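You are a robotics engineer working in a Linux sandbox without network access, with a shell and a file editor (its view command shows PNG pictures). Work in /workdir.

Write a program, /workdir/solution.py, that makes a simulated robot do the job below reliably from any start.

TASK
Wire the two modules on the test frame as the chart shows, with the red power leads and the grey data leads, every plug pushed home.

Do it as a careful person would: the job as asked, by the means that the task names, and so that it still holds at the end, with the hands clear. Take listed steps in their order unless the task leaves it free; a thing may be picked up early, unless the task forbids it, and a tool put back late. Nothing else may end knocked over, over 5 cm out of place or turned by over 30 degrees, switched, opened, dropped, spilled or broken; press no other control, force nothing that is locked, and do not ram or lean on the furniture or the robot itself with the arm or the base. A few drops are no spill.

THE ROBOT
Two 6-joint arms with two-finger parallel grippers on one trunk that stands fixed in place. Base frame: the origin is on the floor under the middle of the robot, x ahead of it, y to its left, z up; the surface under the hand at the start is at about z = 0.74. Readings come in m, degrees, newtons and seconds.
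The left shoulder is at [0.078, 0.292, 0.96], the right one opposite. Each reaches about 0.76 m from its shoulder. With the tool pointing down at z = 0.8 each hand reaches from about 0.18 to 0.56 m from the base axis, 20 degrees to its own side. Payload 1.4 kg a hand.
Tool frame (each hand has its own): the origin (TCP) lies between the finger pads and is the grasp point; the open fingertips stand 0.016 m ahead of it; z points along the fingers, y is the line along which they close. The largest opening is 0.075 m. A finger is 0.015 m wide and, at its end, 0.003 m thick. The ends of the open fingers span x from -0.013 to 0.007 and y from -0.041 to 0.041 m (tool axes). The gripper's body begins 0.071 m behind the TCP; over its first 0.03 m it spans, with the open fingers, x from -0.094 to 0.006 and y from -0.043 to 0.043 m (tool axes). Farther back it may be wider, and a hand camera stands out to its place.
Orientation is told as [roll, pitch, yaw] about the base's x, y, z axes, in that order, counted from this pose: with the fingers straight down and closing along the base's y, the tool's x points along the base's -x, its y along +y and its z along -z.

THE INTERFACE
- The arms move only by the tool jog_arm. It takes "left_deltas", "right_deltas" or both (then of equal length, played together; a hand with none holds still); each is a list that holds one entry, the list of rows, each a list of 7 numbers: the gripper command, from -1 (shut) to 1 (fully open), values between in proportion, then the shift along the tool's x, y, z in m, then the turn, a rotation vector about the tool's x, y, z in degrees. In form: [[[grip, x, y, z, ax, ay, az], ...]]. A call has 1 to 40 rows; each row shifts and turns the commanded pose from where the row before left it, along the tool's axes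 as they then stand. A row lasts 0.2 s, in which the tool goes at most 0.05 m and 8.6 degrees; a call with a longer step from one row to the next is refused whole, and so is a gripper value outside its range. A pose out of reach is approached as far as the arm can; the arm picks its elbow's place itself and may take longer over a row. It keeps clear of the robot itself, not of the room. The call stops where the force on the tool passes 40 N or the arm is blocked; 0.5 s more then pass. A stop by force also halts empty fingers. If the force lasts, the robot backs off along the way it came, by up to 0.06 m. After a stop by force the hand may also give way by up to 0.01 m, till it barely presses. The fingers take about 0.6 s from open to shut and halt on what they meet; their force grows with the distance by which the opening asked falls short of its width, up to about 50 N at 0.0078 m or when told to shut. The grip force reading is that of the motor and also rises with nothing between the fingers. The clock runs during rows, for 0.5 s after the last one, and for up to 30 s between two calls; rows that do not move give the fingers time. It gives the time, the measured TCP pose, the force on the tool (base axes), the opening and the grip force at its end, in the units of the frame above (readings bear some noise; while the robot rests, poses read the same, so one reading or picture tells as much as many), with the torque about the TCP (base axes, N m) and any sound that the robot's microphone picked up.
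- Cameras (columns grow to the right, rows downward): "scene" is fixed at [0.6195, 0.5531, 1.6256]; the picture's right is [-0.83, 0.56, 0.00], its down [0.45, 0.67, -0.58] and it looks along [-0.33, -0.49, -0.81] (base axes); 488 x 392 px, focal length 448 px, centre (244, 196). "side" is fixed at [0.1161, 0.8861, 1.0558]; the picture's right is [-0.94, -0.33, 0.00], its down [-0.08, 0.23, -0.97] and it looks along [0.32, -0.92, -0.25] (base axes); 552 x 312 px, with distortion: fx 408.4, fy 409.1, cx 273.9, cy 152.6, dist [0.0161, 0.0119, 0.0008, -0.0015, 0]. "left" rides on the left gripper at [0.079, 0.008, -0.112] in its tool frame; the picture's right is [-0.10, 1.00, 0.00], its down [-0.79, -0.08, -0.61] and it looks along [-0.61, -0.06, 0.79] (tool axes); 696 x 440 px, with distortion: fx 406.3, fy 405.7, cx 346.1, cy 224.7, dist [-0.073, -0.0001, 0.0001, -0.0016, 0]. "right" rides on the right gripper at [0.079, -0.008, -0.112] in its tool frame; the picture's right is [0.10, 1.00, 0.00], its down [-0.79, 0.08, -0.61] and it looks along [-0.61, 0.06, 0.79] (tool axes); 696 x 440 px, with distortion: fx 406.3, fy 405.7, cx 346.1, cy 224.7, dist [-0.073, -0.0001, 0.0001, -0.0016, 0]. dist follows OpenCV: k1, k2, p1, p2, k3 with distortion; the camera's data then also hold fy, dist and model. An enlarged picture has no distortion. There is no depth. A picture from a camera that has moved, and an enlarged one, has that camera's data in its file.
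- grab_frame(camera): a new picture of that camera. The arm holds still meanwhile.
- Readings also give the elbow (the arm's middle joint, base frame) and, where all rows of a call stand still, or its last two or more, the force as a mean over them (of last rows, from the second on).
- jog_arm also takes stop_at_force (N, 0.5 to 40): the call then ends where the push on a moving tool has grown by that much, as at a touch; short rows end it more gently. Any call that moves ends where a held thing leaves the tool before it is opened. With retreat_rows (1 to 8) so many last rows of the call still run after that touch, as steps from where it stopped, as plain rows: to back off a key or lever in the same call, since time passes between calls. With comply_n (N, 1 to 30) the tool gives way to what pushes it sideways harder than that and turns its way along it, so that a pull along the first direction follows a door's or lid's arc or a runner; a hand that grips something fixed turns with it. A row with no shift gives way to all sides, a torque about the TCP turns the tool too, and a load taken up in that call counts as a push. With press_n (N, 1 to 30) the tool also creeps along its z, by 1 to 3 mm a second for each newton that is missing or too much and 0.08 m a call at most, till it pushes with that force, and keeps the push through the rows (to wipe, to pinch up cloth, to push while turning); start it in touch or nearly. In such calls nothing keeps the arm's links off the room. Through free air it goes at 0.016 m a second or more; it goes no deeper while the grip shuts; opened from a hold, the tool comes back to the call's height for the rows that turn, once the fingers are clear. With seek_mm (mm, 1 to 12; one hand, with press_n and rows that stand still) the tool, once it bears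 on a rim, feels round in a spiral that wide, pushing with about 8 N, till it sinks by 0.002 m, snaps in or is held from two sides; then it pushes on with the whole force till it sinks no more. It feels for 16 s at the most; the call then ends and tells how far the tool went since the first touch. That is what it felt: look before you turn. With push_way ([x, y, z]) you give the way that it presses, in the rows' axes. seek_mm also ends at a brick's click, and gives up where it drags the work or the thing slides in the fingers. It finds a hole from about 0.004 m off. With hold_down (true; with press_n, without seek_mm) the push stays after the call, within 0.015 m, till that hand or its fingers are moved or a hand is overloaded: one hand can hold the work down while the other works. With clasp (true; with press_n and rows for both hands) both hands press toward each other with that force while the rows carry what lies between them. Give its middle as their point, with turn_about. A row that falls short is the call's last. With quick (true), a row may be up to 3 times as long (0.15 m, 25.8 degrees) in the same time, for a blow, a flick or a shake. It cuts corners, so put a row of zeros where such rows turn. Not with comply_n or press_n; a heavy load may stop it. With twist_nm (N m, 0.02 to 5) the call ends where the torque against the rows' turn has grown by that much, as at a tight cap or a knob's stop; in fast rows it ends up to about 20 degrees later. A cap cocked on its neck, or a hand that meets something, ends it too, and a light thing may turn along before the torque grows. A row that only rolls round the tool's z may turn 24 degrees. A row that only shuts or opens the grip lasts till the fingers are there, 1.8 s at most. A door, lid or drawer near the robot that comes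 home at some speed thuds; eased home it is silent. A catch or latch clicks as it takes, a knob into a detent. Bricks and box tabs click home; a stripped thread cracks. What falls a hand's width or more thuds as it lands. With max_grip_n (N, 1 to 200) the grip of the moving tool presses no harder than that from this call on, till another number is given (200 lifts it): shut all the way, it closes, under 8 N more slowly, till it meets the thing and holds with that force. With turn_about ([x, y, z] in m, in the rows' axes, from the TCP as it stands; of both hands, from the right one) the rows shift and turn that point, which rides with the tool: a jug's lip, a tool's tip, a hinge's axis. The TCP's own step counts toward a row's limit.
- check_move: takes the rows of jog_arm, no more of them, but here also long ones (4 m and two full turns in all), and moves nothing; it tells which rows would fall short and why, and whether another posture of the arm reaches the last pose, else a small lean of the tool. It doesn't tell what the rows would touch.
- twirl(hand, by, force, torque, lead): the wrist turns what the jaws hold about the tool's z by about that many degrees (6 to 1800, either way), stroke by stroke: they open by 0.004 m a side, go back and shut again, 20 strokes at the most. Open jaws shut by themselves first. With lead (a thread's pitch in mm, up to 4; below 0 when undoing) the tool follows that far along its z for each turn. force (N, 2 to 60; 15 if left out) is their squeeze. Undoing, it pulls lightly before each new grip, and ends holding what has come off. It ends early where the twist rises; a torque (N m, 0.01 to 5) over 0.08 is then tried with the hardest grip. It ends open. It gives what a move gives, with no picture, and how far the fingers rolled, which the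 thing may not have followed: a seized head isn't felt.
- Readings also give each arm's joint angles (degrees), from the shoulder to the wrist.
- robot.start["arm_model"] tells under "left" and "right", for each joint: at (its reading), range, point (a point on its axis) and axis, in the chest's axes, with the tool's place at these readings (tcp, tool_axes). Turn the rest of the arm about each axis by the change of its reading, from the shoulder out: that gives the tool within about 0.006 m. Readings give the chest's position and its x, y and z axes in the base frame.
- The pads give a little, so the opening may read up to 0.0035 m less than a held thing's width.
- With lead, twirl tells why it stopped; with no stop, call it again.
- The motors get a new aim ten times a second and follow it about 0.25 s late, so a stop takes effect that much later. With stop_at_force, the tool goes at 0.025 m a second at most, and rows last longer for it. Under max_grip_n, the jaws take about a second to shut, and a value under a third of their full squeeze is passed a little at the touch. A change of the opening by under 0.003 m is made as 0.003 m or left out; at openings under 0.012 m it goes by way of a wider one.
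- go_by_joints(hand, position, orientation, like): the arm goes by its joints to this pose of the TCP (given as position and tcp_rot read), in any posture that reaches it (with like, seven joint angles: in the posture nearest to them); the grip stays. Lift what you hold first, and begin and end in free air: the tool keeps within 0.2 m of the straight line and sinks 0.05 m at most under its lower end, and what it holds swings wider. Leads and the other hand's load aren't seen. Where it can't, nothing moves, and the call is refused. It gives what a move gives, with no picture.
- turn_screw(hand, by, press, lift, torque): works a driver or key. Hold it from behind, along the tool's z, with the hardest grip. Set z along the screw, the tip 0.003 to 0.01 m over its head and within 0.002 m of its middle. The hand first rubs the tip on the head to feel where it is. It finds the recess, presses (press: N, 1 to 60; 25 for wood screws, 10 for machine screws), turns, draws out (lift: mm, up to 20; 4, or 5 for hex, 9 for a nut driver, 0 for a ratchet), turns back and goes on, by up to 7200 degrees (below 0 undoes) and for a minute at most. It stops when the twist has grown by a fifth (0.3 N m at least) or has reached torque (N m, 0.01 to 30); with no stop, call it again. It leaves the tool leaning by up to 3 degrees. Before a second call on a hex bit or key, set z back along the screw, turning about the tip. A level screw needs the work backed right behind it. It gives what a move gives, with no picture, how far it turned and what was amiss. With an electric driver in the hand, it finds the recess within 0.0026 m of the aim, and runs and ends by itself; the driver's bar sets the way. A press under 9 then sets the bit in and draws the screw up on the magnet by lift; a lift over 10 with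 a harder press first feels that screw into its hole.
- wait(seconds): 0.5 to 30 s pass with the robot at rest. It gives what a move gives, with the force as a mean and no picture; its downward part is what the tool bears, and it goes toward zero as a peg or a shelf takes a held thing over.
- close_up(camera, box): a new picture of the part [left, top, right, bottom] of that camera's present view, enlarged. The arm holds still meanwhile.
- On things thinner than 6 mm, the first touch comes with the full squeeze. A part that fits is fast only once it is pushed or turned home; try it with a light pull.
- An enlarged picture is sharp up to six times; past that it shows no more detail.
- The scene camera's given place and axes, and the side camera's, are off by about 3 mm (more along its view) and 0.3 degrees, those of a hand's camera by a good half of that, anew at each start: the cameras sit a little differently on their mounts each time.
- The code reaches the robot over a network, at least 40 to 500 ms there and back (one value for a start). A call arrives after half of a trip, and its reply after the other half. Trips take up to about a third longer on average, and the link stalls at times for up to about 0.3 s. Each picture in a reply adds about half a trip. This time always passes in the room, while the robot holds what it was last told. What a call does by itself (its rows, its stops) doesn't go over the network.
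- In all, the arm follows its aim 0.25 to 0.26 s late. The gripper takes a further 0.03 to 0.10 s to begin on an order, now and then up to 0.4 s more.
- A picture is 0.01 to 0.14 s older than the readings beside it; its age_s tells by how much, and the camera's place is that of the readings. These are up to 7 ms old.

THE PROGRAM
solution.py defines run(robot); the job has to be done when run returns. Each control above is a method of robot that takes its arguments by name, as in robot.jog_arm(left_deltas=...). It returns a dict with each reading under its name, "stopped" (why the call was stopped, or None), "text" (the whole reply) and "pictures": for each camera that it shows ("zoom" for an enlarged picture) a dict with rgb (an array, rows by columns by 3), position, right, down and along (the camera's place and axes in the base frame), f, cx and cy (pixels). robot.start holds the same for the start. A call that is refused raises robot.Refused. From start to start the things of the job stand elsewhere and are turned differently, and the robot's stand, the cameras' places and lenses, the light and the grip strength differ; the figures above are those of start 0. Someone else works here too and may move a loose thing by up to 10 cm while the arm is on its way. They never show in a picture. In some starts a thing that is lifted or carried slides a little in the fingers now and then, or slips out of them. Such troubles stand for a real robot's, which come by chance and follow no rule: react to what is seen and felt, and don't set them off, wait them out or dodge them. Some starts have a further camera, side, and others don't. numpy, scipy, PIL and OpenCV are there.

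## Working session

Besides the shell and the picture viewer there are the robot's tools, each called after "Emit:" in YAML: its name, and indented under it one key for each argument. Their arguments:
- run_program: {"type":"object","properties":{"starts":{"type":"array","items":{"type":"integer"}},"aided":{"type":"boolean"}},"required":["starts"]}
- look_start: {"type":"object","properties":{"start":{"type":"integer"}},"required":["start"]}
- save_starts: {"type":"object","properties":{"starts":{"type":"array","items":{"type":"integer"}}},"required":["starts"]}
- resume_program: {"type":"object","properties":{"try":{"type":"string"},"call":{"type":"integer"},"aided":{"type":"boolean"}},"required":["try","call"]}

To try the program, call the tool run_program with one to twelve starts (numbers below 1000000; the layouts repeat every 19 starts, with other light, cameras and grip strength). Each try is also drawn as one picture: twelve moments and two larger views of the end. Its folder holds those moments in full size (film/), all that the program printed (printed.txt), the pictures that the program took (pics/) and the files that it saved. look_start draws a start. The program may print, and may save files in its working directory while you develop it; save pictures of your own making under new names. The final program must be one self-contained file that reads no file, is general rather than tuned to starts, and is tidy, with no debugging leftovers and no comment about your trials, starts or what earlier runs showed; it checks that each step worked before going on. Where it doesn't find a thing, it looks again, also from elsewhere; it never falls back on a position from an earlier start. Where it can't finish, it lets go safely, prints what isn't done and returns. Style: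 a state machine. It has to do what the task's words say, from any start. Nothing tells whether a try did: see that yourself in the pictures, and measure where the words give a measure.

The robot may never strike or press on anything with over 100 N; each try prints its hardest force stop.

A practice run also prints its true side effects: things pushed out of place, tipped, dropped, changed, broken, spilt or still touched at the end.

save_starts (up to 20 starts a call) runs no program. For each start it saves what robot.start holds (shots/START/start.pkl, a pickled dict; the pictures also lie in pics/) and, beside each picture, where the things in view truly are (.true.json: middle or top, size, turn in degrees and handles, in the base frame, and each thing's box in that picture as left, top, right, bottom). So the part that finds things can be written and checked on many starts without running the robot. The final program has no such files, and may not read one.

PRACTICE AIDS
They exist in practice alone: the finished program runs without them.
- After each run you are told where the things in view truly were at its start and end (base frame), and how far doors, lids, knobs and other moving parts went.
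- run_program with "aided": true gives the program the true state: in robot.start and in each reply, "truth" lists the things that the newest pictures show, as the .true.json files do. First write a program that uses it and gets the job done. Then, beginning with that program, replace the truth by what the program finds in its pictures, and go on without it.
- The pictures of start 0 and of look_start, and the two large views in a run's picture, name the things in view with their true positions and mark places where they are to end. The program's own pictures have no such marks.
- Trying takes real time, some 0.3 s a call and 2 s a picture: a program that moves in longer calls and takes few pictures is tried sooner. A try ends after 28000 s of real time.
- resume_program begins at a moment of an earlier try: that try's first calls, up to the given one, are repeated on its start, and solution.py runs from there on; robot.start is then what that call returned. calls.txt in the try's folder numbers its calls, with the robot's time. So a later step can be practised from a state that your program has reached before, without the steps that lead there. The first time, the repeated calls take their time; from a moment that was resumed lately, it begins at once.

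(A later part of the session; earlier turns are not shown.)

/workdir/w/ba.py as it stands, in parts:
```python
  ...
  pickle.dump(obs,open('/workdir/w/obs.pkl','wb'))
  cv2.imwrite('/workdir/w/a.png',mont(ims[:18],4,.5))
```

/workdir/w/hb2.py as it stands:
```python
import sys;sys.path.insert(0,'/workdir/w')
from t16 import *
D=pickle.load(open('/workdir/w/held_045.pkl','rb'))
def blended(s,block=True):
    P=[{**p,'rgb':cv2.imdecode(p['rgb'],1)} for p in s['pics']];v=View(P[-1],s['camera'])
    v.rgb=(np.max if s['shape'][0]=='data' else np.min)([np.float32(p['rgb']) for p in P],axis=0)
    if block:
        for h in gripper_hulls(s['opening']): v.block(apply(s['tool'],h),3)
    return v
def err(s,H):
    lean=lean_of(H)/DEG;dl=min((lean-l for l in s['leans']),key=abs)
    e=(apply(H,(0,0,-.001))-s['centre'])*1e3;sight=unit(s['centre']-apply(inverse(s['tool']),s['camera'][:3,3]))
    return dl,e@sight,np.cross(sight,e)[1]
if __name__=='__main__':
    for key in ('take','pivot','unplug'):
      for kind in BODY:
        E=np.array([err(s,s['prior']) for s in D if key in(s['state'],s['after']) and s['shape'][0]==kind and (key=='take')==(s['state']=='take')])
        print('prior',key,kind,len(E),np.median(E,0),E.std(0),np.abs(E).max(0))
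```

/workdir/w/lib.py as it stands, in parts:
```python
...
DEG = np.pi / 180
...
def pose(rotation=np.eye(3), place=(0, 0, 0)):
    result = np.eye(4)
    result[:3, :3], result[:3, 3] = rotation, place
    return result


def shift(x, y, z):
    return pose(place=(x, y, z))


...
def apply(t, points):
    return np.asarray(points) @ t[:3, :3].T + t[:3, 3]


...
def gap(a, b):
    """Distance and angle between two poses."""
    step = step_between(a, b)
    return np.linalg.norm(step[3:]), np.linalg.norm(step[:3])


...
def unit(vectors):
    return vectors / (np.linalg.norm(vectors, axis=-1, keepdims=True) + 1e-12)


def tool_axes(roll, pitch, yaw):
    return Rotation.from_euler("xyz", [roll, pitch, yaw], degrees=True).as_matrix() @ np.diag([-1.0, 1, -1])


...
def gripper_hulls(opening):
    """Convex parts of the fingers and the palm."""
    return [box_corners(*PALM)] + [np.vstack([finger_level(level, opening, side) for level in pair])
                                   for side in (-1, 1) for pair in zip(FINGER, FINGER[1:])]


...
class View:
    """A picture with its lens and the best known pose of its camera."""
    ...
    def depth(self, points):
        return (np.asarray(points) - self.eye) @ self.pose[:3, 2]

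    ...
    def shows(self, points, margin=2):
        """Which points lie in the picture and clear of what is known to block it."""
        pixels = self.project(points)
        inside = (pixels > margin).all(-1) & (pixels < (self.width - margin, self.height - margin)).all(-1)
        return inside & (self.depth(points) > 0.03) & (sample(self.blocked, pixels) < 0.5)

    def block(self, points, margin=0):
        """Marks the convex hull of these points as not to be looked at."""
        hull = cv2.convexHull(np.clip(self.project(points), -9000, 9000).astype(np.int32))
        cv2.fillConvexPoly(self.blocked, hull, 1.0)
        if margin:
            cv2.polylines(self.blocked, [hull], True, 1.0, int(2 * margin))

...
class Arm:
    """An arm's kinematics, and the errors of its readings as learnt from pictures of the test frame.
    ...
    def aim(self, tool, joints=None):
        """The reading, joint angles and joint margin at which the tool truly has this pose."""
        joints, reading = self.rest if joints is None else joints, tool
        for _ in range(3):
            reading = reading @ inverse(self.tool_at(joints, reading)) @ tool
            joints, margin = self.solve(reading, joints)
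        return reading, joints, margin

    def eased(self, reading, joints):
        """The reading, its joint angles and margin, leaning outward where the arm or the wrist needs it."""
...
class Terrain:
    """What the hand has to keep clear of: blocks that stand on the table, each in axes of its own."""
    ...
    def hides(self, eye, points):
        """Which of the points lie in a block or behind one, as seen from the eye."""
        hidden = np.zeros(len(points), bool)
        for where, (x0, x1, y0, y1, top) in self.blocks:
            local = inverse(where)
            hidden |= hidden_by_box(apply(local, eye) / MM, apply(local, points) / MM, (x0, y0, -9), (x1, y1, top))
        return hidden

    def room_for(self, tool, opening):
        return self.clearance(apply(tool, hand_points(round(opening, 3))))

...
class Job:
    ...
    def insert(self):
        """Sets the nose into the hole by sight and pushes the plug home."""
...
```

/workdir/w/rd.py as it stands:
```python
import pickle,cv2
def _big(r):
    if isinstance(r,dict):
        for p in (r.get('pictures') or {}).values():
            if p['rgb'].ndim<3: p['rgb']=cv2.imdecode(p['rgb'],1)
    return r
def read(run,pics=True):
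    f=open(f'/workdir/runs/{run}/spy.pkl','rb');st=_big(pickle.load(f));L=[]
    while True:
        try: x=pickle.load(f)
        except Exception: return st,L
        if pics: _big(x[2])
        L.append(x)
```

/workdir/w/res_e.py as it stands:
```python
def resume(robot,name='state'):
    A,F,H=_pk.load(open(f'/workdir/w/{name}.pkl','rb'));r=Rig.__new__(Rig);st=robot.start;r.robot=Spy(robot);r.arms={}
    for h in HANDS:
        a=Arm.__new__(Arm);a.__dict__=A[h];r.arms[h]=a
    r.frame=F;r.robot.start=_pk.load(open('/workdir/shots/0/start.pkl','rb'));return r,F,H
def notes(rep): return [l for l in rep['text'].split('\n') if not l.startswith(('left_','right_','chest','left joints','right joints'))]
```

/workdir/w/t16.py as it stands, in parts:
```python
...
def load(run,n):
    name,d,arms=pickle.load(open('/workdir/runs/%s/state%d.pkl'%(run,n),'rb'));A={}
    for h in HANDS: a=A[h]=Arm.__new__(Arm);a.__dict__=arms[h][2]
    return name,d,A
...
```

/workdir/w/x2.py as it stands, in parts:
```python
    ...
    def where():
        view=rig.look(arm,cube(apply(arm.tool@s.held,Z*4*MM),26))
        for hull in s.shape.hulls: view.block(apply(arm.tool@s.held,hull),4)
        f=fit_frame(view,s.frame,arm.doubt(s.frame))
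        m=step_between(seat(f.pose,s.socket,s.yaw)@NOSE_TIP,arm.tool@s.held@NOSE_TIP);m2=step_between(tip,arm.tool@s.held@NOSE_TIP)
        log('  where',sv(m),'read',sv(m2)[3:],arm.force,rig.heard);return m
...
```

```bash
cd /workdir && cat w/spy.py w/dev.py w/b w/build.sh w/s; cat w/hb4.py
```

```text
import pickle as _pk
np.set_printoptions(precision=1,suppress=True,linewidth=200)
cv2.setNumThreads(1)
LIMIT=800
def _small(rep):
    if not isinstance(rep,dict) or not rep.get('pictures'): return rep
    return {**rep,'pictures':{k:{**p,'rgb':cv2.imencode('.jpg',np.asarray(p['rgb'],np.uint8),[1,96,cv2.IMWRITE_JPEG_SAMPLING_FACTOR,cv2.IMWRITE_JPEG_SAMPLING_FACTOR_444])[1]} for k,p in rep['pictures'].items()}}
class Spy:
    def __init__(s,robot):
        s.r=robot;s.start=robot.start;s.Refused=robot.Refused;s.f=open('spy.pkl','wb');_pk.dump(_small(s.start),s.f);s.n=0;s.last={};s.truth=[]
    def __getattr__(s,name):
        def call(**k):
            s.n+=1;s.made=s.__dict__.get('made',0)+1
            if s.made>LIMIT: raise SystemError('call limit')
            try: rep=getattr(s.r,name)(**k)
            except s.Refused as e:
                _pk.dump((name,k,str(e)),s.f);s.f.flush();raise
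            if rep.get('pictures'): s.truth=rep.get('truth') or []
            _pk.dump((name,k,_small(rep)),s.f);s.f.flush();s.last=rep;return rep
        return call
_N=[0]
def dots(v,*fs,name=None,gain=None,text=''):
    gain=gain or min(3,150/max(20,np.percentile(v.rgb,70)))
    im=np.clip(v.rgb[:,:,::-1]*gain*(1-.25*v.blocked[...,None]),0,255).astype(np.uint8).copy()
    for f in fs:
      if f is not None and f.amount:
        for p,a in zip(v.project(apply(f.pose,f.points[:,:3])),f.agrees): cv2.circle(im,tuple(map(int,np.clip((p-.5)*8,-9e4,9e4))),9,(0,255,0) if a else (0,0,255),-1,cv2.LINE_AA,3)
    cv2.putText(im,f'{name} {text}',(5,im.shape[0]-10),0,.6,(0,255,255),2)
    if name: cv2.imwrite(f'v{name}.jpg',im)
    return im
def sv(step): return step*np.r_[[1/DEG]*3,[1e3]*3]

# ---- development wrappers
import time as _t, sys as _sys, traceback as _tb
_LOG=open('log.txt','w');_SUM=open('sum.txt','w');_J=[None]
def _n(): return _J[0].rig.robot.n
def log(*a): print('[%d]'%_n(),*a,file=_LOG,flush=True)
def note(s): print(s,end=' ',file=_SUM,flush=True)
def _wrap(name,after):
    f=globals()[name]
    def g(*a,**k):
        t=_t.process_time();r=f(*a,**k);after(r,_t.process_time()-t,*a,**k);return r
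    globals()[name]=g
def _fr(p): return apply(inverse(_J[0].frame),p)*1e3
def _near(p):
    T=[t for t in _J[0].rig.robot.truth if 'plug' in t['name']]
    if not T: return ''
    t=min(T,key=lambda t:np.linalg.norm(np.array(t['centre'])-p));d=(np.array(t['centre'])-p)*1e3
    return 'true %s%s yaw %.0f tilt %.0f'%(t['name'][0],d,wrapped((t['yaw']-90)*DEG)/DEG,t.get('tilt',0)) if np.linalg.norm(d)<40 else 'FALSE'
def _a_frame(f,t,v,F,d):
    if f is None: log('  frame none');dots(v,name='%03d'%_n());return
    log('  frame',sv(step_between(F,f.pose)),'%.2f %d %.1fs'%(f.support,f.amount,t));dots(v,f,name='%03d'%_n(),text='frame %.2f'%f.support)
def _a_plug(f,t,v,shape,C,*a,**k):
    if f is None: log('  plug none');dots(v,name='%03d'%_n());return
    log('  plug',_fr(f.pose[:3,3]),np.array(attitude(f.pose))/DEG,'%.2f %d %.1fs'%(f.support,f.amount,t),_near(f.pose[:3,3]));dots(v,f,name='%03d'%_n(),text='plug %.2f'%f.support)
def _a_held(f,t,v,shape,tool,*a):
    if f is not None:
        H=inverse(tool)@f.pose;log('  held lean %.1f'%(lean_of(H)/DEG),H[:3,3]*1e3,'open %.1f'%(_J[0].arm.opening*1e3))
        dots(v,f,name='%03d'%_n(),text='held %.2f lean %.0f'%(f.support,lean_of(H)/DEG))
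def _a_grasp(g,t,*a): len(a)>4 or log('  grasp',g and (g.quarter,g.lean,g.depth,round(g.roll/DEG)),'%.1fs'%t)
def _a_spots(r,t,v,*a):
    log('  spots',_fr(r)[:,:2].round().astype(int).tolist() if len(r) else [],'%.1fs'%t)
_wrap('fit_frame',_a_frame);_wrap('fit_plug',_a_plug);_wrap('fit_held',_a_held);_wrap('plan_grasp',_a_grasp);_wrap('plug_spots',_a_spots)
_wrap('plan_slide',lambda r,t,*a:log('  slide',r and (r[1]*1e3,Rotation.from_matrix(r[0][:3,:3]@np.diag([-1,1,-1.])).as_euler('xyz',degrees=True)),'%.1fs'%t))
_wrap('fit_fingers',lambda f,t,v,arm:(log('  fingers',sv(step_between(arm.camera@inverse(arm.given_mount),f.pose)),'%.2f'%f.support),dots(v,f,name='%03d'%_n())))
def _method(cls,name,before=None,after=None):
    f=getattr(cls,name)
    def g(s,*a,**k):
        if before: before(s,*a,**k)
        try: r=f(s,*a,**k)
        except (Setback,s.rig.robot.Refused if cls is Job else Setback) as e:
            if name in STATES and e is not s.__dict__.get('_e'): s._e=e;log('SETBACK',e);note('!!%d:%s!!'%(_n(),str(e)[:70]));s._fails=getattr(s,'_fails',0)+1;_snapshot(s)
            raise
        if after: after(s,r,*a,**k)
        return r
    g.__name__=name;setattr(cls,name,g)
STATES=[n for n in list(Job.__dict__)[list(Job.__dict__).index('locate'):] if not n.startswith('_')]
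SKIP=3
def _enter(name):
    def f(s):
        log(name,s.arm and s.arm.hand,getattr(s,'socket',''))
        if name=='choose' and s.leads and getattr(s,'_fails',0)>=SKIP: s.leads,s.used,s._fails=s.leads[1:],[],0;note('SKIP')
        if name=='choose' and len(s.used)==2: s._fails=0
        if name in('survey','unplug'): note('\n%d %s'%(_n(),name[0].upper()))
        elif name in('pivot','present','lay_down','finish','slide','lay_out'): note('%s%d'%({'pivot':'pv','present':'pr'}.get(name,name),_n()))
        elif name=='release': note('OK:%s'%s.socket)
        if name not in('locate','assign','take','release'):
            d={k:v for k,v in s.__dict__.items() if k not in('rig','locate','_e')};_pk.dump((name,_plain(d),_plain(s.rig.arms)),open('state%d.pkl'%_n(),'wb'))
    return f
def _plain(o):
    if isinstance(o,Arm): return('Arm',o.hand,o.__dict__)
    if isinstance(o,Shape): return('Shape',o.kind,o.edgewise)
    if isinstance(o,Grasp): return None
    if isinstance(o,dict): return{k:_plain(v) for k,v in o.items()}
    return o
for _k in STATES: _method(Job,_k,_enter(_k))
def _a_miss(s,r): log('  miss',sv(r),s.arm.force)
_method(Job,'sight_miss',after=_a_miss)
_method(Job,'sight_held',after=lambda s,r,*a:note('H%.0f(%.0f,%.0f)'%(lean_of(s.held)/DEG,s.held[0,3]*1e3,s.held[2,3]*1e3)))
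_method(Job,'inspect',after=lambda s,r:note('%s(%.0f,%.0f,h%.0f,t%.0f,r%.0f)q%dl%d'%(s.kind[0],*_fr(s.plug[:3,3])[:2],wrapped(attitude(s.plug)[0]-np.pi)/DEG,attitude(s.plug)[1]/DEG,attitude(s.plug)[2]/DEG,*((s.grasp.quarter,s.grasp.lean) if s.grasp else (9,99)))))
_method(Job,'survey',after=lambda s,r:(log('  pick',_fr(s.plug[:3,3]),'others',[_fr(p[:3,3])[:2].round().tolist() for p in s.loose]),_snapshot(s) if SNAP else 0))
_method(Rig,'press',after=lambda s,r,arm,p,w,f:note('p%d%s'%(f,'*' if 'snap' in s.heard else '')))
def _a_jog(s,r,arm,steps,**k):
    h=s.robot.last.get('heard')
    if r or h or np.abs(arm.force).max()>10: log('  jog',k or '',arm.force,'%.1f'%(arm.opening*1e3),h or '',(r or '')[:150])
    if h and h!='snap': note('<%s>'%h)
_method(Rig,'jog',after=_a_jog)
SNAP=True
def _snapshot(s,r=None):
    if s.frame is None: return
    v=View(s.rig.robot.start['pictures']['scene']);v=View(s.rig.picture('scene',v.box_round(apply(s.frame,box_corners(-120,200,-330,330,0,60)))));dots(v,name='%03ds'%_n())
RESUME=None
def run(robot):
    try:
        if RESUME is None: j=_J[0]=Job(Spy(robot));j.run()
        else:
            import os;k=os.getcwd().split('_start')[1].split('/')[0];name,n=RESUME;n=n[int(k)] if isinstance(n,dict) else n
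            folder='/workdir/runs/%s_start%s/'%(name,k)
            name,d,arms=_pk.load(open(folder+'state%d.pkl'%n,'rb'));j=_J[0]=Job.__new__(Job);r=j.rig=Rig.__new__(Rig);r.robot=Spy(robot);r.robot.n=n;r.heard='';r.arms={}
            r.robot.start=_pk.load(open(folder+'spy.pkl','rb'))
            for p in r.robot.start['pictures'].values(): p['rgb']=cv2.imdecode(p['rgb'],1)
            r.robot.f=open('spy.pkl','wb');_pk.dump(_small(r.robot.start),r.robot.f)
            for h in HANDS: a=r.arms[h]=Arm.__new__(Arm);a.__dict__=arms[h][2]
            for k,v in d.items(): setattr(j,k,r.arms[v[1]] if isinstance(v,tuple) and v[:1]==('Arm',) else SHAPES[v[1:]] if isinstance(v,tuple) and v[:1]==('Shape',) else v)
            j._fails=0;j.locate=getattr(j,globals().get('BEGIN') or name);j.run()
    except SystemError as e: note('LIMIT');_J[0].rig.robot.made=-9
    except Exception: log(_tb.format_exc());note('CRASH');print(_tb.format_exc()[-600:])
    note('END%d'%_n());_J[0].rig.robot.made=-9;_snapshot(_J[0])
#!/bin/bash
# b [run call] : builds the development version, resumed from a saved state if given (run = '043')
cd /workdir; w/build.sh w/spy.py w/dev.py $EXTRA
if [ -n "$1" ]; then echo "RESUME=('$1',$2)" >> solution.py; fi
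#!/bin/bash
# build.sh [experiment.py] : concatenates the sources (plus an experiment) into solution.py
cd /workdir; cat src/[0-9]*.py > w/lib.py; cat w/lib.py $@ > solution.py; python3 -m pyflakes solution.py 2>/dev/null; python3 -c "import ast;ast.parse(open('/workdir/solution.py').read())"
#!/bin/bash
cd /workdir; for d in runs/$1_start*; do echo "== ${d#runs/} $(cat $d/sum.txt)"; done
import sys,time;sys.path.insert(0,'/workdir/w')
from hb3 import *
def fit_held2(view, shape, tool, held, play):
    turning, sliding, sinking = play
    centred = pose(turn(Y * lean_of(held)), held[:3, 3] * (1, 0, 1))
    sight = unit((centred[:3, 3] - apply(inverse(tool), view.eye)) * (1, 0, 1))
    axes = adjoint(pose(centred[:3, :3].T @ np.c_[np.cross(Y, sight), Y, sight]))
    covariance = axes @ spread((1.5, turning, 1.5), (sliding, 1, sinking)) @ axes.T
    steps = int(np.ceil(turning / 3))
    candidates = [tool @ pose(place=sight * depth * MM) @ centred @ pose(turn(Y * 5 * step * DEG))
                  for step in range(-steps, steps + 1) for depth in ((-sinking, 0, sinking) if sinking > 3 else (0,))]
    return fit_plug(view, shape, candidates, 2 * sliding + 1, covariance, tool @ centred, count=COUNT)
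def new(s,plays,bonus=.85,pol=1):
    v=blended(s);S=SHAPES[s['shape']];H=s['prior']
    if pol and s['state']=='present': S=Sh(S,(1 if s['shape'][0]=='data' else -1))
    key='take' if s['state']=='take' else s['after']
    if key=='pivot':
        e=apply(inverse(s['tool']),v.eye);sight=unit((H[:3,3]-e)*(1,0,1))
        H=pose(place=(np.cross(Y,sight)*-3-sight*2)*MM*(1,1,1))@H@pose(turn(Y*-5*DEG))
    a=fit_held2(v,S,s['tool'],H,plays[key])
    if a.support>.85: return a
    b=fit_held2(v,S,s['tool'],H,(36,7,6))
    return a if merit(a)>bonus*merit(b) else b
COUNT=4
if __name__=='__main__':
    k=int(sys.argv[1])
    P=dict(take=(4,2,.7),pivot=(8,2.5,1),unplug=(2,1,.3),insert=(6,2,1))
    Q=dict(take=(4,2,.4),pivot=(8,2.5,.5),unplug=(1,1,.2),insert=(6,2,.5))
    for name,f in list({'P':lambda s:new(s,P),'Q':lambda s:new(s,Q),'P nopol':lambda s:new(s,P,pol=0),'P .8':lambda s:new(s,P,.8)}.items())[k::2]: report(name,f)
```

```bash
cd /workdir && w/s 045 | cut -c1-900; ls runs | tail -12; cat w/pr.py; cat w/e.py; cat w/j.py
```

```text
== 045_start0 
32 S d(17,-223,h-9,t1,r0)q0l25 H67(7,16) pv52 pr69 H18(-6,17) p30* OK:green OUT 
90 S d(11,-265,h-8,t1,r-0)q0l30 H66(4,15) pv109 pr126 H20(-5,17) p30* OK:X 
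144 U <pop> pr151 H22(-6,13) p30* OK:blue IN 
166 S p(-97,172,h-26,t2,r0)q0l10 H86(9,13) pv186 pr206 H25(-8,25) p30* OK:B 
221 S p(-39,197,h-40,t-1,r0)q9l99 slide233 p(-62,186,h-26,t-0,r1)q9l99 slide242 p(-78,170,h-14,t4,r8)q0l0 H99(11,11) pv259 pr280 H6(-3,21) p30* OK:C 
295 U <pop> pr302 <pop> H27(-5,11) p30* OK:green 5 V 
320 S p(-73,308,h4,t2,r0)q0l35 H64(3,22) pv339 pr355 H17(-6,24) p30* OK:blue 5 V 
376 S p(39,232,h-26,t-3,r18)q0l10 H74(7,17) pv389 pr407 H11(-5,23) p30* OK:A 
422 S d(-124,-193,h26,t2,r-0)q0l20 H78(7,15) pv441 pr459 H30(-9,19) p30* OK:Y 
474 S d(-63,-213,h49,t2,r0)q0l5 H87(12,12) pv487 pr507 H21(-1,18) p30 p30 p30* OK:green IN finish548 END549 
== 045_start11 
32 S d(-7,-205,h13,t1,r-0)q0l15 H79(8,13) pv48 pr67 H11(-4,17) p30* OK:green OUT 
88 S d(23,-233,h12,t4,r0)q0l20 H70(7,17) pv103 pr120 H24(-8,19) p30 p38 pr136 H23(-9,21) p30 p38 pr152 H20(-7,19) p30 p38 p30* OK:X 
188 U <pop> pr195 H21(-6,15) p30* OK:blue IN 
216 S p(-117,216,h-29,t-3,r0)q0l10 H84(7,15) pv234 pr253 H14(-5,22) p30* OK:B 
271 S p(-50,222,h-34,t-1,r0)q0l5 H85(10,13) pv290 pr310 H5(-2,19) p30* OK:C 
328 U <pop> pr335 H20(-4,8) p30 pr352 H19(-3,8) p30 pr372 H21(-7,14) p30* OK:green 5 V 
387 S p(-97,314,h-36,t-3,r0)q0l30 H60(5,20) pv404 <thud> !!405:stopped in row 6 (left hand): the held thing left the tool; the comman!! 
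408 S p(-72,348,h-36,t-3,r0)q0l30 H54(4,17) pv424 pr440 H20(-5,19) p30* OK:blue 5 V 
458 S p(42,183,h-18,t4,r90)q9l99 slide464 !!474:the plug isn't where it was seen!! 
478 S p(41,186,h-19,t5,r95)q3l-15 H109(13,7) pv491 pr515 H12(-8,17) p30* OK:A 
530 S d(-25,-314,h37,t2,r0)q0l35 H64(4,16) pv545 pr562 H15(-5,18) p30* OK:Y 
583 S d(21,-299,h56,t2,r0)q0l25 H64(3,14) pv596 pr613 H19(-5,18) LIMIT END621 
== 045_start13 
32 S d(82,-208,h-6,t2,r0)q0l5 H88(9,11) pv48 pr68 H16(-5,17) p30* OK:green OUT 
83 S d(22,-257,h18,t2,r-0)q0l15 H78(9,14) pv98 pr117 H15(-6,19) p30* OK:X 
135 U <pop> pr142 H19(-3,14) p30 p30* OK:blue IN 
167 S p(-128,189,h8,t-3,r0)q0l10 H79(8,14) pv188 pr207 H9(-4,22) p30* OK:B 
225 S p(-36,200,h-22,t10,r179)q2l5 H87(8,12) pv240 pr260 H7(-3,19) p30* OK:C 
278 U <pop> pr285 H18(-4,9) p30 pr305 H21(-6,12) p30* OK:green 5 V 
323 S p(-16,364,h-37,t-2,r0)q0l30 H58(3,18) pv338 pr353 H14(-5,22) p30* OK:blue 5 V 
374 S p(78,255,h-42,t0,r0)q0l5 H83(8,14) pv393 pr413 H10(-5,22) p30* OK:A 
431 S d(-2,-281,h31,t6,r0)q9l99 slide439 d(11,-268,h23,t2,r-2)q0l20 H79(8,13) pv455 pr474 H14(-6,19) p30 p38 p30* OK:Y 
507 S d(65,-295,h86,t5,r-0)q0l35 H102(-8,19) pv520 pr536 H47(-14,18) pv543 pr556 H41(-14,15) p30 p38 p30 p38 p30 p38 p30 LIMIT END621 
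== 045_start15 
35 S d(-107,-180,h28,t2,r0)q0l15 H76(7,17) pv56 pr74 H27(-8,19) p30* OK:green OUT 
92 S d(-12,-184,h48,t6,r-180)q9l99 slide100 d(-2,-204,h55,t5,r0)q0l0 H93(11,11) pv116 pr137 H16(-6,19) p30 p38 p30 p38 p30 p38 p30* OK:X 
194 U <pop> pr201 H20(-5,12) p30* OK:blue IN 
216 S p(-42,219,h-26,t-3,r0)q0l5 H85(8,13) pv235 pr255 H11(-5,21) p30* OK:B 
270 S p(-25,258,h-26,t-2,r0)q0l15 H70(6,16) pv287 pr304 H7(-3,19) p30 p30* OK:C 
335 U <pop> pr342 H29(-4,11) p30 p30 p30 p30* OK:green 5 V 
393 S p(-118,191,h7,t-3,r0)q0l10 H80(9,15) pv410 pr429 H18(-6,24) p30 p38* OK:blue 5 V 
452 S p(6,183,h-27,t-1,r0)q9l99 slide458 p(22,199,h-33,t-3,r0)q0l-10 H100(10,10) pv474 pr495 H11(-5,22) p30* OK:A 
510 S d(-20,-308,h16,t2,r-0)q0l30 H67(6,18) pv525 pr542 H14(-6,19) p30* OK:Y 
563 S d(12,-297,h52,t7,r1)q0l30 H56(7,16) pv576 pr590 H26(1,20) p30* OK:green IN finish605 END606 
== 045_start16 
32 S d(-99,-199,h-5,t2,r-0)q0l20 H72(8,15) pv53 pr71 H18(-6,16) p30* OK:green OUT 
86 S d(26,-210,h1,t6,r0)q0l25 H77(9,15) pv101 pr120 H24(-6,19) p30* OK:blue IN 
141 S p(-117,119,h21,t-3,r-0)q0l5 H82(9,11) pv164 pr184 H12(-4,20) p30* OK:B 
205 S p(-67,175,h-13,t-1,r10)q9l99 slide226 !!234:the plug isn't where it was seen!! 
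238 S p(-74,173,h-10,t-1,r28)q9l99 slide248 !!256:the plug isn't where it was seen!! 
260 S p(-75,173,h-10,t-1,r28)q9l99 slide270 !!278:the plug isn't where it was seen!! SKIP 
282 S p(-126,289,h-22,t-3,r0)q0l30 H56(5,18) pv299 pr314 H21(-5,23) p30* OK:blue 5 V 
332 S p(40,225,h-23,t-3,r17)q0l10 H94(9,12) pv345 pr366 H9(-4,22) p30* OK:A 
381 S d(-54,-343,h-0,t1,r0)q0l35 H66(5,19) pv396 pr413 H21(-5,17) p30* OK:Y 
428 S d(-0,-306,h50,t2,r0)q0l25 H65(5,16) pv441 pr458 H21(-6,18) p30* OK:green IN finish479 END480 
== 045_start18 
35 S d(-95,-169,h2,t1,r-0)q0l5 H80(9,12) pv54 pr73 H13(-4,17) p30* OK:green OUT 
94 S d(25,-190,h0,t3,r-0)q9l99 slide102 d(18,-218,h4,t2,r-0)q0l10 H80(8,13) pv118 pr137 H16(-6,18) p30* OK:X 
155 U <pop> pr162 H34(-4,15) p30* OK:blue IN 
180 S p(-99,127,h7,t-3,r0)q0l-5 H95(12,11) pv200 pr221 H19(-6,25) p30* OK:B 
242 S p(-65,179,h-18,t-1,r3)q9l99 slide250 p(-94,161,h2,t-1,r8)q0l0 H89(9,12) pv266 pr286 H8(-5,25) p30* OK:C 
304 U <pop> pr311 H2(-6,11) p30 pr330 H-7(3,9) p30 p38 pr352 H22(11,5) p30 p38 pr369 H29(12,7) p30 p38 pr386 !!386:the plug doesn't go in!! lay_down389 
393 S p(-108,-77,h-74,t-2,r150)q2l-5 H95(13,13) pv413 pr434 H27(-7,18) p30* OK:green 5 V 
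449 S p(-19,368,h-14,t-3,r0)q0l25 H60(5,17) pv464 pr479 H20(-5,23) p30* OK:blue 5 V 
494 S p(66,259,h-39,t0,r1)q0l5 H79(9,14) pv507 pr526 H8(-4,23) p30* OK:A 
544 S d(-23,-355,h1,t3,r-0)q0l25 H65(6,15) pv559 pr576 H21(-7,19) p30 p38* OK:Y 
599 S d(21,-310,h59,t3,r0)q0l30 H66(4,15) pv612 LIMIT END621 
== 045_start2 
32 S d(65,-324,h28,t2,r0)q0l30 H65(5,16) pv50 pr67 H27(-8,18) p30* OK:green OUT 
88 S d(82,-337,h49,t1,r-0)q0l30 H68(7,17) pv106 pr121 H33(-4,22) p30 p30* OK:blue IN 
155 S p(51,243,h-10,t-3,r-0)q0l15 H70(7,16) pv172 pr189 H17(-4,20) p30* OK:B 
210 S p(45,268,h-66,t10,r0)q0l30 H66(6,16) pv225 pr242 H10(-4,20) p30* OK:C 
260 U <pop> pr267 H22(-7,15) p30* OK:green 5 V 
282 S p(-15,345,h-18,t-3,r-0)q0l30 H55(5,17) pv297 pr313 H12(-4,20) p30* OK:blue 5 V 
334 S p(71,250,h-39,t2,r7)q0l15 H80(9,14) pv347 pr366 H10(-5,23) p30* OK:A 
387 S d(-133,-187,h25,t1,r0)q0l20 H76(9,14) pv404 pr423 H14(-5,17) p30* OK:Y 
441 S d(-55,-209,h25,t0,r0)q0l-10 H100(10,10) pv454 pr476 H14(-4,16) p30 p30 p38* OK:green IN finish512 END513 
== 045_start5 
32 S d(-108,-204,h-8,t5,r180)q2l35 H64(6,18) pv66 pr83 H15(-5,17) p30* OK:green OUT 
101 S d(24,-213,h1,t2,r0)q0l15 H74(7,16) pv121 pr137 H44(-4,21) pv144 pr156 H27(-5,21) p30* OK:blue IN 
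174 S p(-112,184,h-0,t5,r-2)q0l15 H77(7,16) pv195 pr213 H19(-4,20) p30 p30* OK:B 
241 S p(-33,199,h-26,t11,r2)q0l10 H80(8,13) pv256 pr275 H7(-2,19) p30 p38* OK:C 
295 U <pop> pr302 H21(-4,8) p30 pr315 H22(-6,11) p30* OK:green 5 V 
333 S p(17,321,h-32,t-3,r-0)q0l30 H60(4,20) pv348 pr363 H15(-3,19) p30* OK:blue 5 V 
384 S p(81,258,h-43,t-1,r-0)q0l5 H82(8,14) pv402 pr422 H13(-5,23) p30* OK:A 
440 S d(-111,-333,h-19,t1,r-0)q0l35 H60(5,18) pv460 pr476 H15(-5,18) p30* OK:Y 
497 S d(-24,-286,h40,t2,r0)q0l25 H65(6,17) pv510 pr527 H24(-7,18) p30 p30* OK:green IN finish552 END553 
== 045_start6 
34 S d(73,-202,h-8,t1,r1)q0l5 H85(9,12) pv50 pr70 H13(-5,18) p30* OK:green OUT 
91 S d(59,-237,h22,t2,r-0)q0l10 H86(8,11) pv106 pr126 H16(-6,17) p30 p38 p30 p38 p30* OK:X 
171 U <pop> pr178 H34(-8,13) p30* OK:blue IN 
193 S p(-114,203,h5,t2,r-0)q0l15 H71(7,16) pv214 pr231 H13(-5,23) p30* OK:B 
249 S p(-31,210,h-27,t10,r0)q0l15 H76(8,15) pv264 pr283 H5(-2,18) p30 p38* OK:C 
303 U <pop> pr310 H18(-3,8) p30 pr324 H19(-5,11) p30* OK:green 5 V 
345 S p(48,330,h23,t-3,r0)q0l10 H74(9,14) pv360 pr378 H15(-2,22) p30* OK:blue 5 V 
399 S p(81,250,h-41,t3,r0)q0l5 H79(9,13) pv419 pr438 H5(-3,20) p30* OK:A 
453 S d(3,-311,h11,t2,r-0)q0l25 H65(7,15) pv468 pr485 H11(-4,17) p30* OK:Y 
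500 S d(24,-301,h58,t2,r0)q0l25 H65(5,16) pv513 pr530 H15(-5,18) p30 p30 p30* OK:green IN finish565 END566 
== 045_start8 
32 S !!90:found only 2 of 4 loose data plugs!! 
93 S !!152:found only 3 of 4 loose data plugs!! 
155 S !!213:found only 3 of 4 loose data plugs!! SKIP 
216 S p(-121,175,h13,t1,r-0)q0l10 H80(9,14) pv251 pr270 H14(-6,22) p30* OK:B 
288 S p(-30,193,h-27,t15,r0)q0l0 H95(10,10) pv303 pr324 H-4(-0,13) p30 p38 pr346 H62(6,5) pv353 pr370 H8(-1,8) p30 pr386 H8(-2,9) p30* OK:C 
407 U <pop> pr414 H18(-2,10) p30 p30 p30* OK:green 5 V 
452 S !!453:stopped in row 6 (right hand): the force on the tool passed its limit !! 
457 S p(-42,337,h33,t-3,r-0)q0l20 H71(7,18) pv472 pr489 H9(-5,22) p30* OK:blue 5 V 
510 S p(56,233,h-31,t-2,r10)q0l15 H70(7,15) pv523 pr540 H11(-4,21) p30* OK:A 
558 S d(8,-283,h-26,t-2,r-0)q0l30 H58(4,19) pv573 pr588 H20(-6,18) p30* OK:Y 
606 S d(-1,-285,h46,t7,r1)q0l35 H54(4,18) pv619 LIMIT END621 
044_start4
044_start7
045_start0
045_start11
045_start13
045_start15
045_start16
045_start18
045_start2
045_start5
045_start6
045_start8
import sys,re,glob;sys.path.insert(0,'/workdir/w')
from t16 import *
only=len(sys.argv)>2
for d in sorted(glob.glob('/workdir/runs/%s_start*'%sys.argv[1])):
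    run=d.split('/')[-1];st,L=read(run,False);lines=open(d+'/log.txt').read().split('\n')
    k=int(run.split('start')[1])
    seq=[];org=None
    # true frame origin from a seated plug
    for l in lines:
        m=re.match(r'\[(\d+)\] insert (\w+) (.*)',l)
        if m: seq.append([m.group(3),lean,[]])
        if 'held lean' in l: lean=float(l.split('lean')[1].split()[0]) if 'held' not in prev and ' plug' in prev and not ('held lean' in prev2) else lean
        m=re.match(r'\[(\d+)\]   miss \[(.*?)\]',l)
        if m: seq[-1][2].append((int(m.group(1)),np.array(m.group(2).split(),float)))
        prev2,prev=(prev if 'prev' in dir() else ''),l
    _,dd,_=load(run,max(int(f.split('state')[1][:-4]) for f in glob.glob(d+'/state*.pkl')));F=dd['frame']
    ox=min((.322,.372,.422),key=lambda x:abs(x-F[0,3]));oy=min(np.arange(-.16,.1,.05),key=lambda y:abs(y-F[1,3]))
    for s,lean,ms in seq:
        out=[];c=np.array(SOCKETS[s][1])+(ox*1e3,oy*1e3,753)
        for j,(n,m) in enumerate(ms):
            pressed=any(x[0]=='jog_arm' and len(list(x[1].values())[0][0])==10 for x in L[n-3:n-1])
            T=[t for t in L[n-1][2].get('truth',[]) if 'plug' in t['name']]
            if not T: continue
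            t=min(T,key=lambda t:np.linalg.norm(np.array(t['centre'])*1e3-c));e=np.array(t['centre'])*1e3-c
            nxt=j+1<len(ms) and any(x[0]=='jog_arm' and len(list(x[1].values())[0][0])==10 for x in L[n:n+1])
            if pressed or nxt: out.append('%s(%.1f,%.1f,%.1f|%.0f,%.0f,%.0f t%d)'%('P' if pressed else 'a',-m[3],m[4],-m[5],*e,t['tilt']))
        if not only or len(out)>2: print(k,s,'L%.0f'%lean,' '.join(out))
import sys;sys.path.insert(0,'/workdir/w')
from t16 import *
import glob
for d in sorted(glob.glob('/workdir/runs/%s_start*'%sys.argv[1])):
    run=d.split('/')[-1];st,L=read(run,False)
    T={}
    for n,k,r in L:
        if isinstance(r,dict) and r.get('pictures'):
            last=r.get('truth') or []
    print(run,[(t['name'][:6],np.round(np.array(t['centre'])*1e3).astype(int).tolist(),round(t['yaw']),round(t.get('tilt',0))) for t in last if 'plug' in t['name']])
print(last[:6])
import sys;sys.path.insert(0,'/workdir/w')
from t16 import *
run,a,b=sys.argv[1],int(sys.argv[2]),int(sys.argv[3])
import glob
ns=sorted(int(f.split('state')[1][:-4]) for f in glob.glob('/workdir/runs/%s/state*.pkl'%run));n0=max(n for n in ns if n<=a);_,d,A=load(run,n0);F=d['frame']
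st,L=read(run,False);off=int(sys.argv[4]) if len(sys.argv)>4 else 0
for i in range(a,b+1):
    n,k,r=L[i-1-off]
    if n=='jog_arm' and isinstance(r,dict):
        h='left' if 'left_deltas' in k else 'right';arm=A[h];arm.update(r);T=inverse(F)@arm.tool
        print(i,h[0],len(k[h+'_deltas'][0]),T[:3,3]*1e3,rpy(T),'F',arm.force,'%.1f'%(arm.opening*1e3),'elb %.0f'%(arm.joints[2]/DEG),r.get('heard',''),(r['stopped'] or '')[:60])
```

View /workdir/start0/pics/000_scene.png

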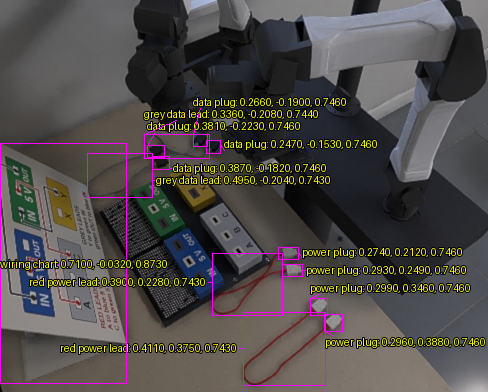

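```bash
cd /workdir && cat w/t16.py | head -40; cat w/hb3.py | head -30; ls shots | head -30 | tr '\n' ' '; ls shots/8 shots/8/pics; python3 - <<'E'
import json,glob
for k in range(19):
    T={}
    for f in glob.glob(f'/workdir/shots/{k}/pics/*.true.json'):
        d=json.load(open(f))
        for t in (d if isinstance(d,list) else d.get('things',d)):
            if 'plug' in t['name']: T[tuple(t['centre'])]=t['name'][0]
    print(k,' '.join('%s(%.0f,%.0f)'%(v,c[0]*1e3,c[1]*1e3) for c,v in sorted(T.items(),key=lambda a:a[0][1])))
E
```

```text
import sys,pickle;sys.path.insert(0,'/workdir/w')
from lib import *
from rd import read
np.set_printoptions(precision=1,suppress=True,linewidth=200)
def load(run,n):
    name,d,arms=pickle.load(open('/workdir/runs/%s/state%d.pkl'%(run,n),'rb'));A={}
    for h in HANDS: a=A[h]=Arm.__new__(Arm);a.__dict__=arms[h][2]
    return name,d,A
def rpy(t): return Rotation.from_matrix(t[:3,:3]@np.diag([-1,1,-1.])).as_euler('xyz',degrees=True)
if __name__=='__main__':
    st,L=read('043_start13',False)
    _,d,A=load('043_start13',45);a=A['right']
    print(a.limits.T/DEG, a.errors[:12]/DEG, sv if 0 else '')
    for i in (41,43,45,48,49):
        j=max(k for k in range(i) if L[k][0]=='jog_arm');a.update(L[j][2]);P=a.reading
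        print(i+1,'from',P[:3,3]*1e3,rpy(P))
        for row in L[i][1]['right_deltas'][0]:
            P=P@from_step(np.r_[np.array(row[4:])*DEG,row[1:4]]);q,m=a.solve(P,a.joints);print('   ',P[:3,3]*1e3,rpy(P),q/DEG,m/DEG)
            if i>44: pass
        if i==45: break
def view_of(L,A,n,hand):
    "the view of call n (1-based), with arm state A"
    a=A[hand];j=max(k for k in range(n-1) if L[k][0]=='jog_arm');a.update(L[j][2])
    pic=list(L[n-1][2]['pictures'].values())[0];a.reading=given_camera_pose(pic)@inverse(a.given_mount);v=View(pic,a.camera)
    for h in gripper_hulls(a.opening): v.block(apply(a.tool,h),3)
    return v
import sys,time;sys.path.insert(0,'/workdir/w')
from hb2 import *
cv2.setNumThreads(1)
class Sh:
    def __init__(s,shape,pol):
        s.s=shape;s.pol=pol
    def outline(s,eye):
        o=s.s.outline(eye);o[:,9]=s.pol*(o[:,10]>.9)*(o[:,2]>-.0119);return o
def cur(s,block=True,pol=0):
    v=blended(s,block);S=SHAPES[s['shape']]
    if pol: S=Sh(S,(1 if s['shape'][0]=='data' else -1)*(pol==1 or s['shape'][0]=='power'))
    fit=fit_held(v,S,s['tool'],s['prior'],range(-15,16,5),4)
    if fit.support<.8: fit=max(fit,fit_held(v,S,s['tool'],s['prior'],range(-40,61,5),9),key=merit)
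    return fit
def report(name,f,sel=D):
    t=time.time();R=[]
    for s in sel:
        fit=f(s);R.append((*err(s,inverse(s['tool'])@fit.pose),fit.support))
    R=np.array(R);print('==',name,'%.0fs'%(time.time()-t))
    for st in ('take','present'):
        for kind in BODY:
            m=np.array([s['state']==st and s['shape'][0]==kind for s in sel])
            if m.any(): E=R[m];print('  ',st,kind,'med',np.median(E[:,:3],0),'mad',1.48*np.median(np.abs(E[:,:3]-np.median(E[:,:3],0)),0),'support %.2f %.2f'%(np.median(E[:,3]),E[:,3].min()))
    print('   bad',[(s['run'][9:],s['n'],s['shape'][0][0],s['state'][0],r[:2].round().astype(int).tolist(),round(float(r[3]),2)) for s,r in zip(sel,R) if abs(r[0])>6 or abs(r[1])>5])
    return R
if __name__=='__main__':
    k=int(sys.argv[1])
    for name,f in list({'current':cur,'unblocked':lambda s:cur(s,False),'polarity':lambda s:cur(s,True,1),'both':lambda s:cur(s,False,1)}.items())[k::2]: report(name,f)
0 1 10 11 12 13 14 15 16 17 18 2 3 4 5 6 7 8 9 shots/8:
pics
start.pkl

shots/8/pics:
000_left.json
000_left.png
000_left.true.json
000_right.json
000_right.png
000_right.true.json
000_scene.json
000_scene.png
000_scene.true.json
000_side.json
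000_side.png
000_side.true.json
0 d(381,-223) d(266,-190) d(387,-182) d(247,-153) p(274,212) p(293,249) p(299,346) p(296,388)
1 d(215,-254) d(208,-111) d(212,-69) p(334,250) p(315,286) p(288,411) p(306,449)
2 d(456,-420) d(435,-383) d(256,-285) d(238,-247) p(423,183) p(430,224) p(357,284) p(370,324)
3 d(373,-439) d(364,-398) d(339,-287) d(338,-245) p(180,141) p(180,186) p(215,301) p(219,343)
4 d(405,-378) d(426,-342) d(319,-179) d(297,-143) p(474,208) p(470,250) p(404,318) p(416,358)
5 d(197,-383) d(211,-343) d(209,-256) d(214,-214) p(209,174) p(209,216) p(338,309) p(360,345)
6 d(431,-411) d(424,-370) d(487,-304) d(493,-262) p(307,143) p(304,185) p(469,270) p(453,308)
7 d(184,-417) d(196,-377) d(281,-366) d(277,-325) p(239,111) p(229,152) p(307,246) p(321,285)
8 d(311,-282) d(329,-244) d(189,-187) p(201,215) p(192,256) p(281,378) p(257,413)
9 d(368,-380) d(383,-341) d(262,-242) d(244,-204) p(203,101) p(218,141) p(255,296) p(239,335)
10 d(254,-305) d(351,-278) d(269,-266) d(340,-237) p(246,159) p(239,200) p(429,366) p(419,407)
11 d(371,-308) d(346,-274) d(372,-206) d(363,-165) p(254,256) p(275,292) p(274,353) p(299,387)
12 d(241,-304) d(250,-263) d(243,-202) d(240,-160) p(382,173) p(398,212) p(275,262) p(260,301)
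13 d(503,-351) d(480,-316) d(492,-266) d(502,-219) p(294,180) p(288,221) p(406,354) p(431,388)
14 d(287,-402) d(301,-362) d(262,-233) d(279,-195) p(248,163) p(256,205) p(424,284) p(445,320)
15 d(413,-308) d(400,-268) d(313,-140) d(292,-103) p(303,231) p(380,259) p(298,273) p(397,297)
16 d(317,-494) d(317,-452) d(268,-352) d(271,-310) p(255,10) p(240,49) p(246,178) p(262,217)
17 d(212,-283) d(233,-246) d(333,-228) d(320,-188) p(360,266) p(378,303) p(230,385) p(217,424)
18 d(398,-455) d(397,-413) d(326,-270) d(325,-228) p(322,67) p(318,109) p(403,307) p(414,347)
```

```bash
cd /workdir && cat > w/cv1.py <<'E'
import sys,pickle;sys.path.insert(0,'/workdir/w')
from lib import *
st=pickle.load(open('/workdir/shots/0/start.pkl','rb'))
def cover(hand,F,tool):
    a=Arm(hand,st);r,j,m=a.eased(a.aim(tool)[0],a.rest)
    v=View(a.lens,r@a.mount)
    for h in gripper_hulls(0): v.block(apply(r,h),3)
    x,y=np.meshgrid(np.arange(.165,.56,.004),np.arange(-.52,.52,.004),indexing='ij');P=np.dstack([x,y,x*0+.747]).reshape(-1,3)
    ok=v.shows(P,14)&~Terrain(F).hides(v.eye,P)
    res=v.focal[0]/v.depth(P)*1e-3*np.sqrt(np.abs(unit(P-v.eye)[:,2]))
    return (ok*res).reshape(x.shape),m,gap(r,tool)[1]/DEG,Terrain(F).room_for(r,0)
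rows=[]
for fx,fy in((.322,-.06),(.422,.04)):
  F=shift(fx,fy,.74);ims=[]
  for x,y,z,p,yaw in [(-.05,.27,.25,0,0),(-.165,.23,.25,0,0),(-.1,.08,.25,0,70),(-.1,.2,.25,0,80),(-.06,.3,.25,0,-70),(-.13,.36,.25,0,-80),(-.06,.0,.25,0,90),(.03,.3,.25,0,0)]:
    pl=np.maximum(apply(F,(x,y,z)),(.2,-1,0))
    c,m,e,room=cover('left',F,pose(tool_axes(0,p,yaw),pl))
    im=cv2.applyColorMap(np.clip(c*150,0,255).astype(np.uint8),cv2.COLORMAP_JET)
    g=lambda x,y:(int((y+fy+.52)/.004),int((x+fx-.165)/.004))
    cv2.rectangle(im,g(-.057,-.168),g(.205,.168),(255,255,255))
    im=cv2.resize(im[::-1,::-1].copy(),None,fx=1.5,fy=1.5);cv2.putText(im,f'{x},{y} yaw{yaw} m{m/DEG:.0f} e{e:.0f}',(3,14),0,.45,(255,255,255));ims.append(im)
  rows+=[np.hstack(ims[:4]),np.hstack(ims[4:])]
cv2.imwrite('/workdir/w/a.png',np.vstack(rows))
a=Arm('left',st)
for z in (1.1,1.15,1.2):
  for x,y in((.25,.3),(.32,.3),(.35,.1),(.42,.1),(.5,.1)):
    t=pose(tool_axes(0,-15,0),(x,y,z));r,j,m=a.eased(a.aim(t)[0],a.rest);print(z,x,y,'m%.0f e%.0f'%(m/DEG,gap(r,t)[1]/DEG),end=' | ')
  print()
E
w/build.sh; python3 w/cv1.py
```

```text
1.1 0.25 0.3 m2 e6 | 1.1 0.32 0.3 m2 e3 | 1.1 0.35 0.1 m10 e12 | 1.1 0.42 0.1 m6 e13 | 1.1 0.5 0.1 m9 e26 | 
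1.15 0.25 0.3 m2 e19 | 1.15 0.32 0.3 m6 e18 | 1.15 0.35 0.1 m8 e21 | 1.15 0.42 0.1 m12 e26 | 1.15 0.5 0.1 m7 e34 | 
1.2 0.25 0.3 m8 e35 | 1.2 0.32 0.3 m7 e29 | 1.2 0.35 0.1 m9 e30 | 1.2 0.42 0.1 m6 e34 | 1.2 0.5 0.1 m-17 e43 | 
```

View /workdir/w/a.png

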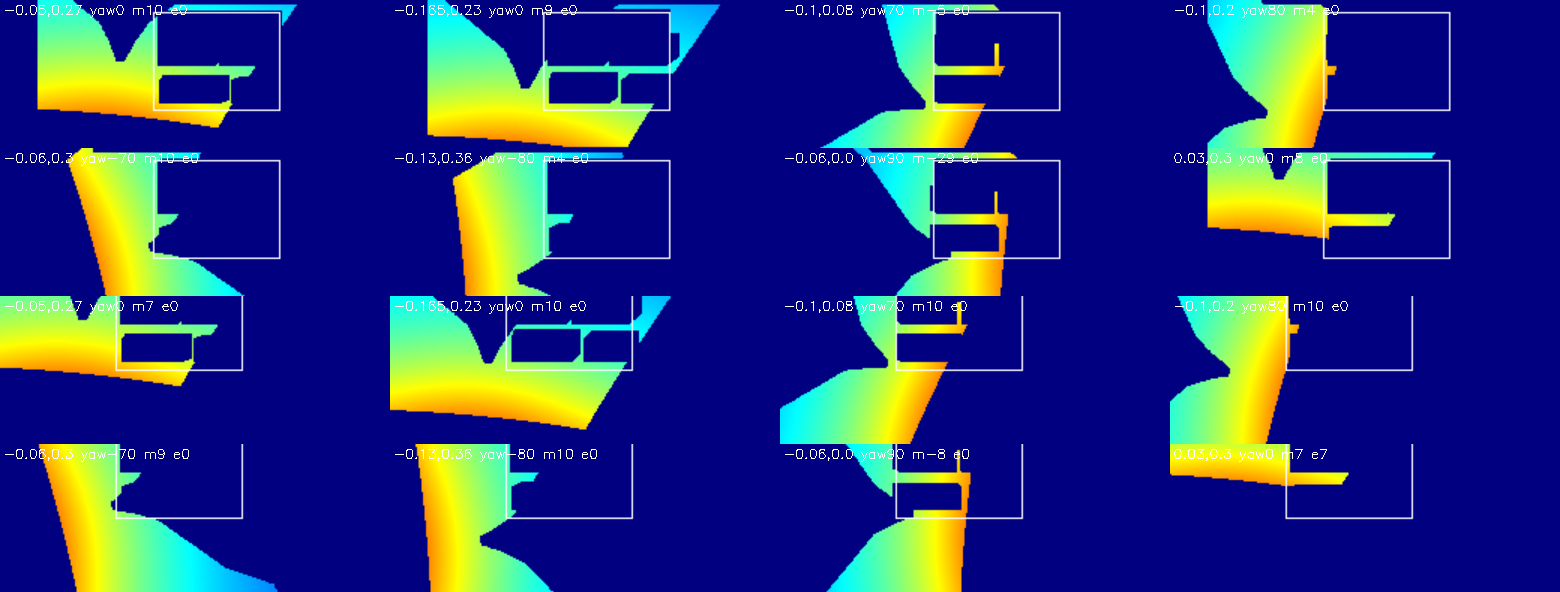

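```bash
cd /workdir && python3 - <<'E'
import re
s=open('w/cv1.py').read().split('rows=[]')[0]
exec(s)
F=shift(.372,-.02,.74)
ims=[]
for x,y,z,p,yaw in [(.16,.2,.99,0,0),(.17,.12,.99,0,0),(.22,.2,.97,10,0),(.24,.2,.95,15,0),(.26,.15,.93,20,0),(.2,.28,.99,5,-35),(.2,.1,.99,5,35),(.22,.3,.99,5,0)]:
    c,m,e,room=cover('left',F,pose(tool_axes(0,p,yaw),(x,y,z)))
    im=cv2.applyColorMap(np.clip(c*150,0,255).astype(np.uint8),cv2.COLORMAP_JET)
    im=cv2.resize(im[::-1,::-1].copy(),None,fx=1.5,fy=1.5);cv2.putText(im,f'{x},{y},{z} p{p} yaw{yaw} m{m/DEG:.0f} e{e:.0f}',(3,14),0,.45,(255,255,255));ims.append(im)
    ys=np.arange(-.52,.52,.004);k=np.where(c[2]>0)[0];print(x,y,z,p,yaw,'m%.0f e%.0f'%(m/DEG,e),'x=.173 seen for y',ys[k[[0,-1]]].round(2) if len(k) else None,len(k))
cv2.imwrite('/workdir/w/a.png',np.vstack([np.hstack(ims[:4]),np.hstack(ims[4:])]))
print(Arm('left',st).limits.T/DEG)
E
```

```text
0.16 0.2 0.99 0 0 m6 e0 x=.173 seen for y None 0
0.17 0.12 0.99 0 0 m10 e0 x=.173 seen for y None 0
0.22 0.2 0.97 10 0 m8 e0 x=.173 seen for y [-0.09  0.39] 120
0.24 0.2 0.95 15 0 m9 e0 x=.173 seen for y [-0.07  0.35] 106
0.26 0.15 0.93 20 0 m9 e0 x=.173 seen for y [-0.11  0.22] 85
0.2 0.28 0.99 5 -35 m4 e0 x=.173 seen for y [-0.32  0.31] 159
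0.2 0.1 0.99 5 35 m10 e0 x=.173 seen for y [0.07 0.46] 98
0.22 0.3 0.99 5 0 m5 e0 x=.173 seen for y [0.01 0.23] 56
[[-148.  -88.   42.  -88.    2. -118.]
 [ 173.  118.  175.   88.  178.  118.]]
```

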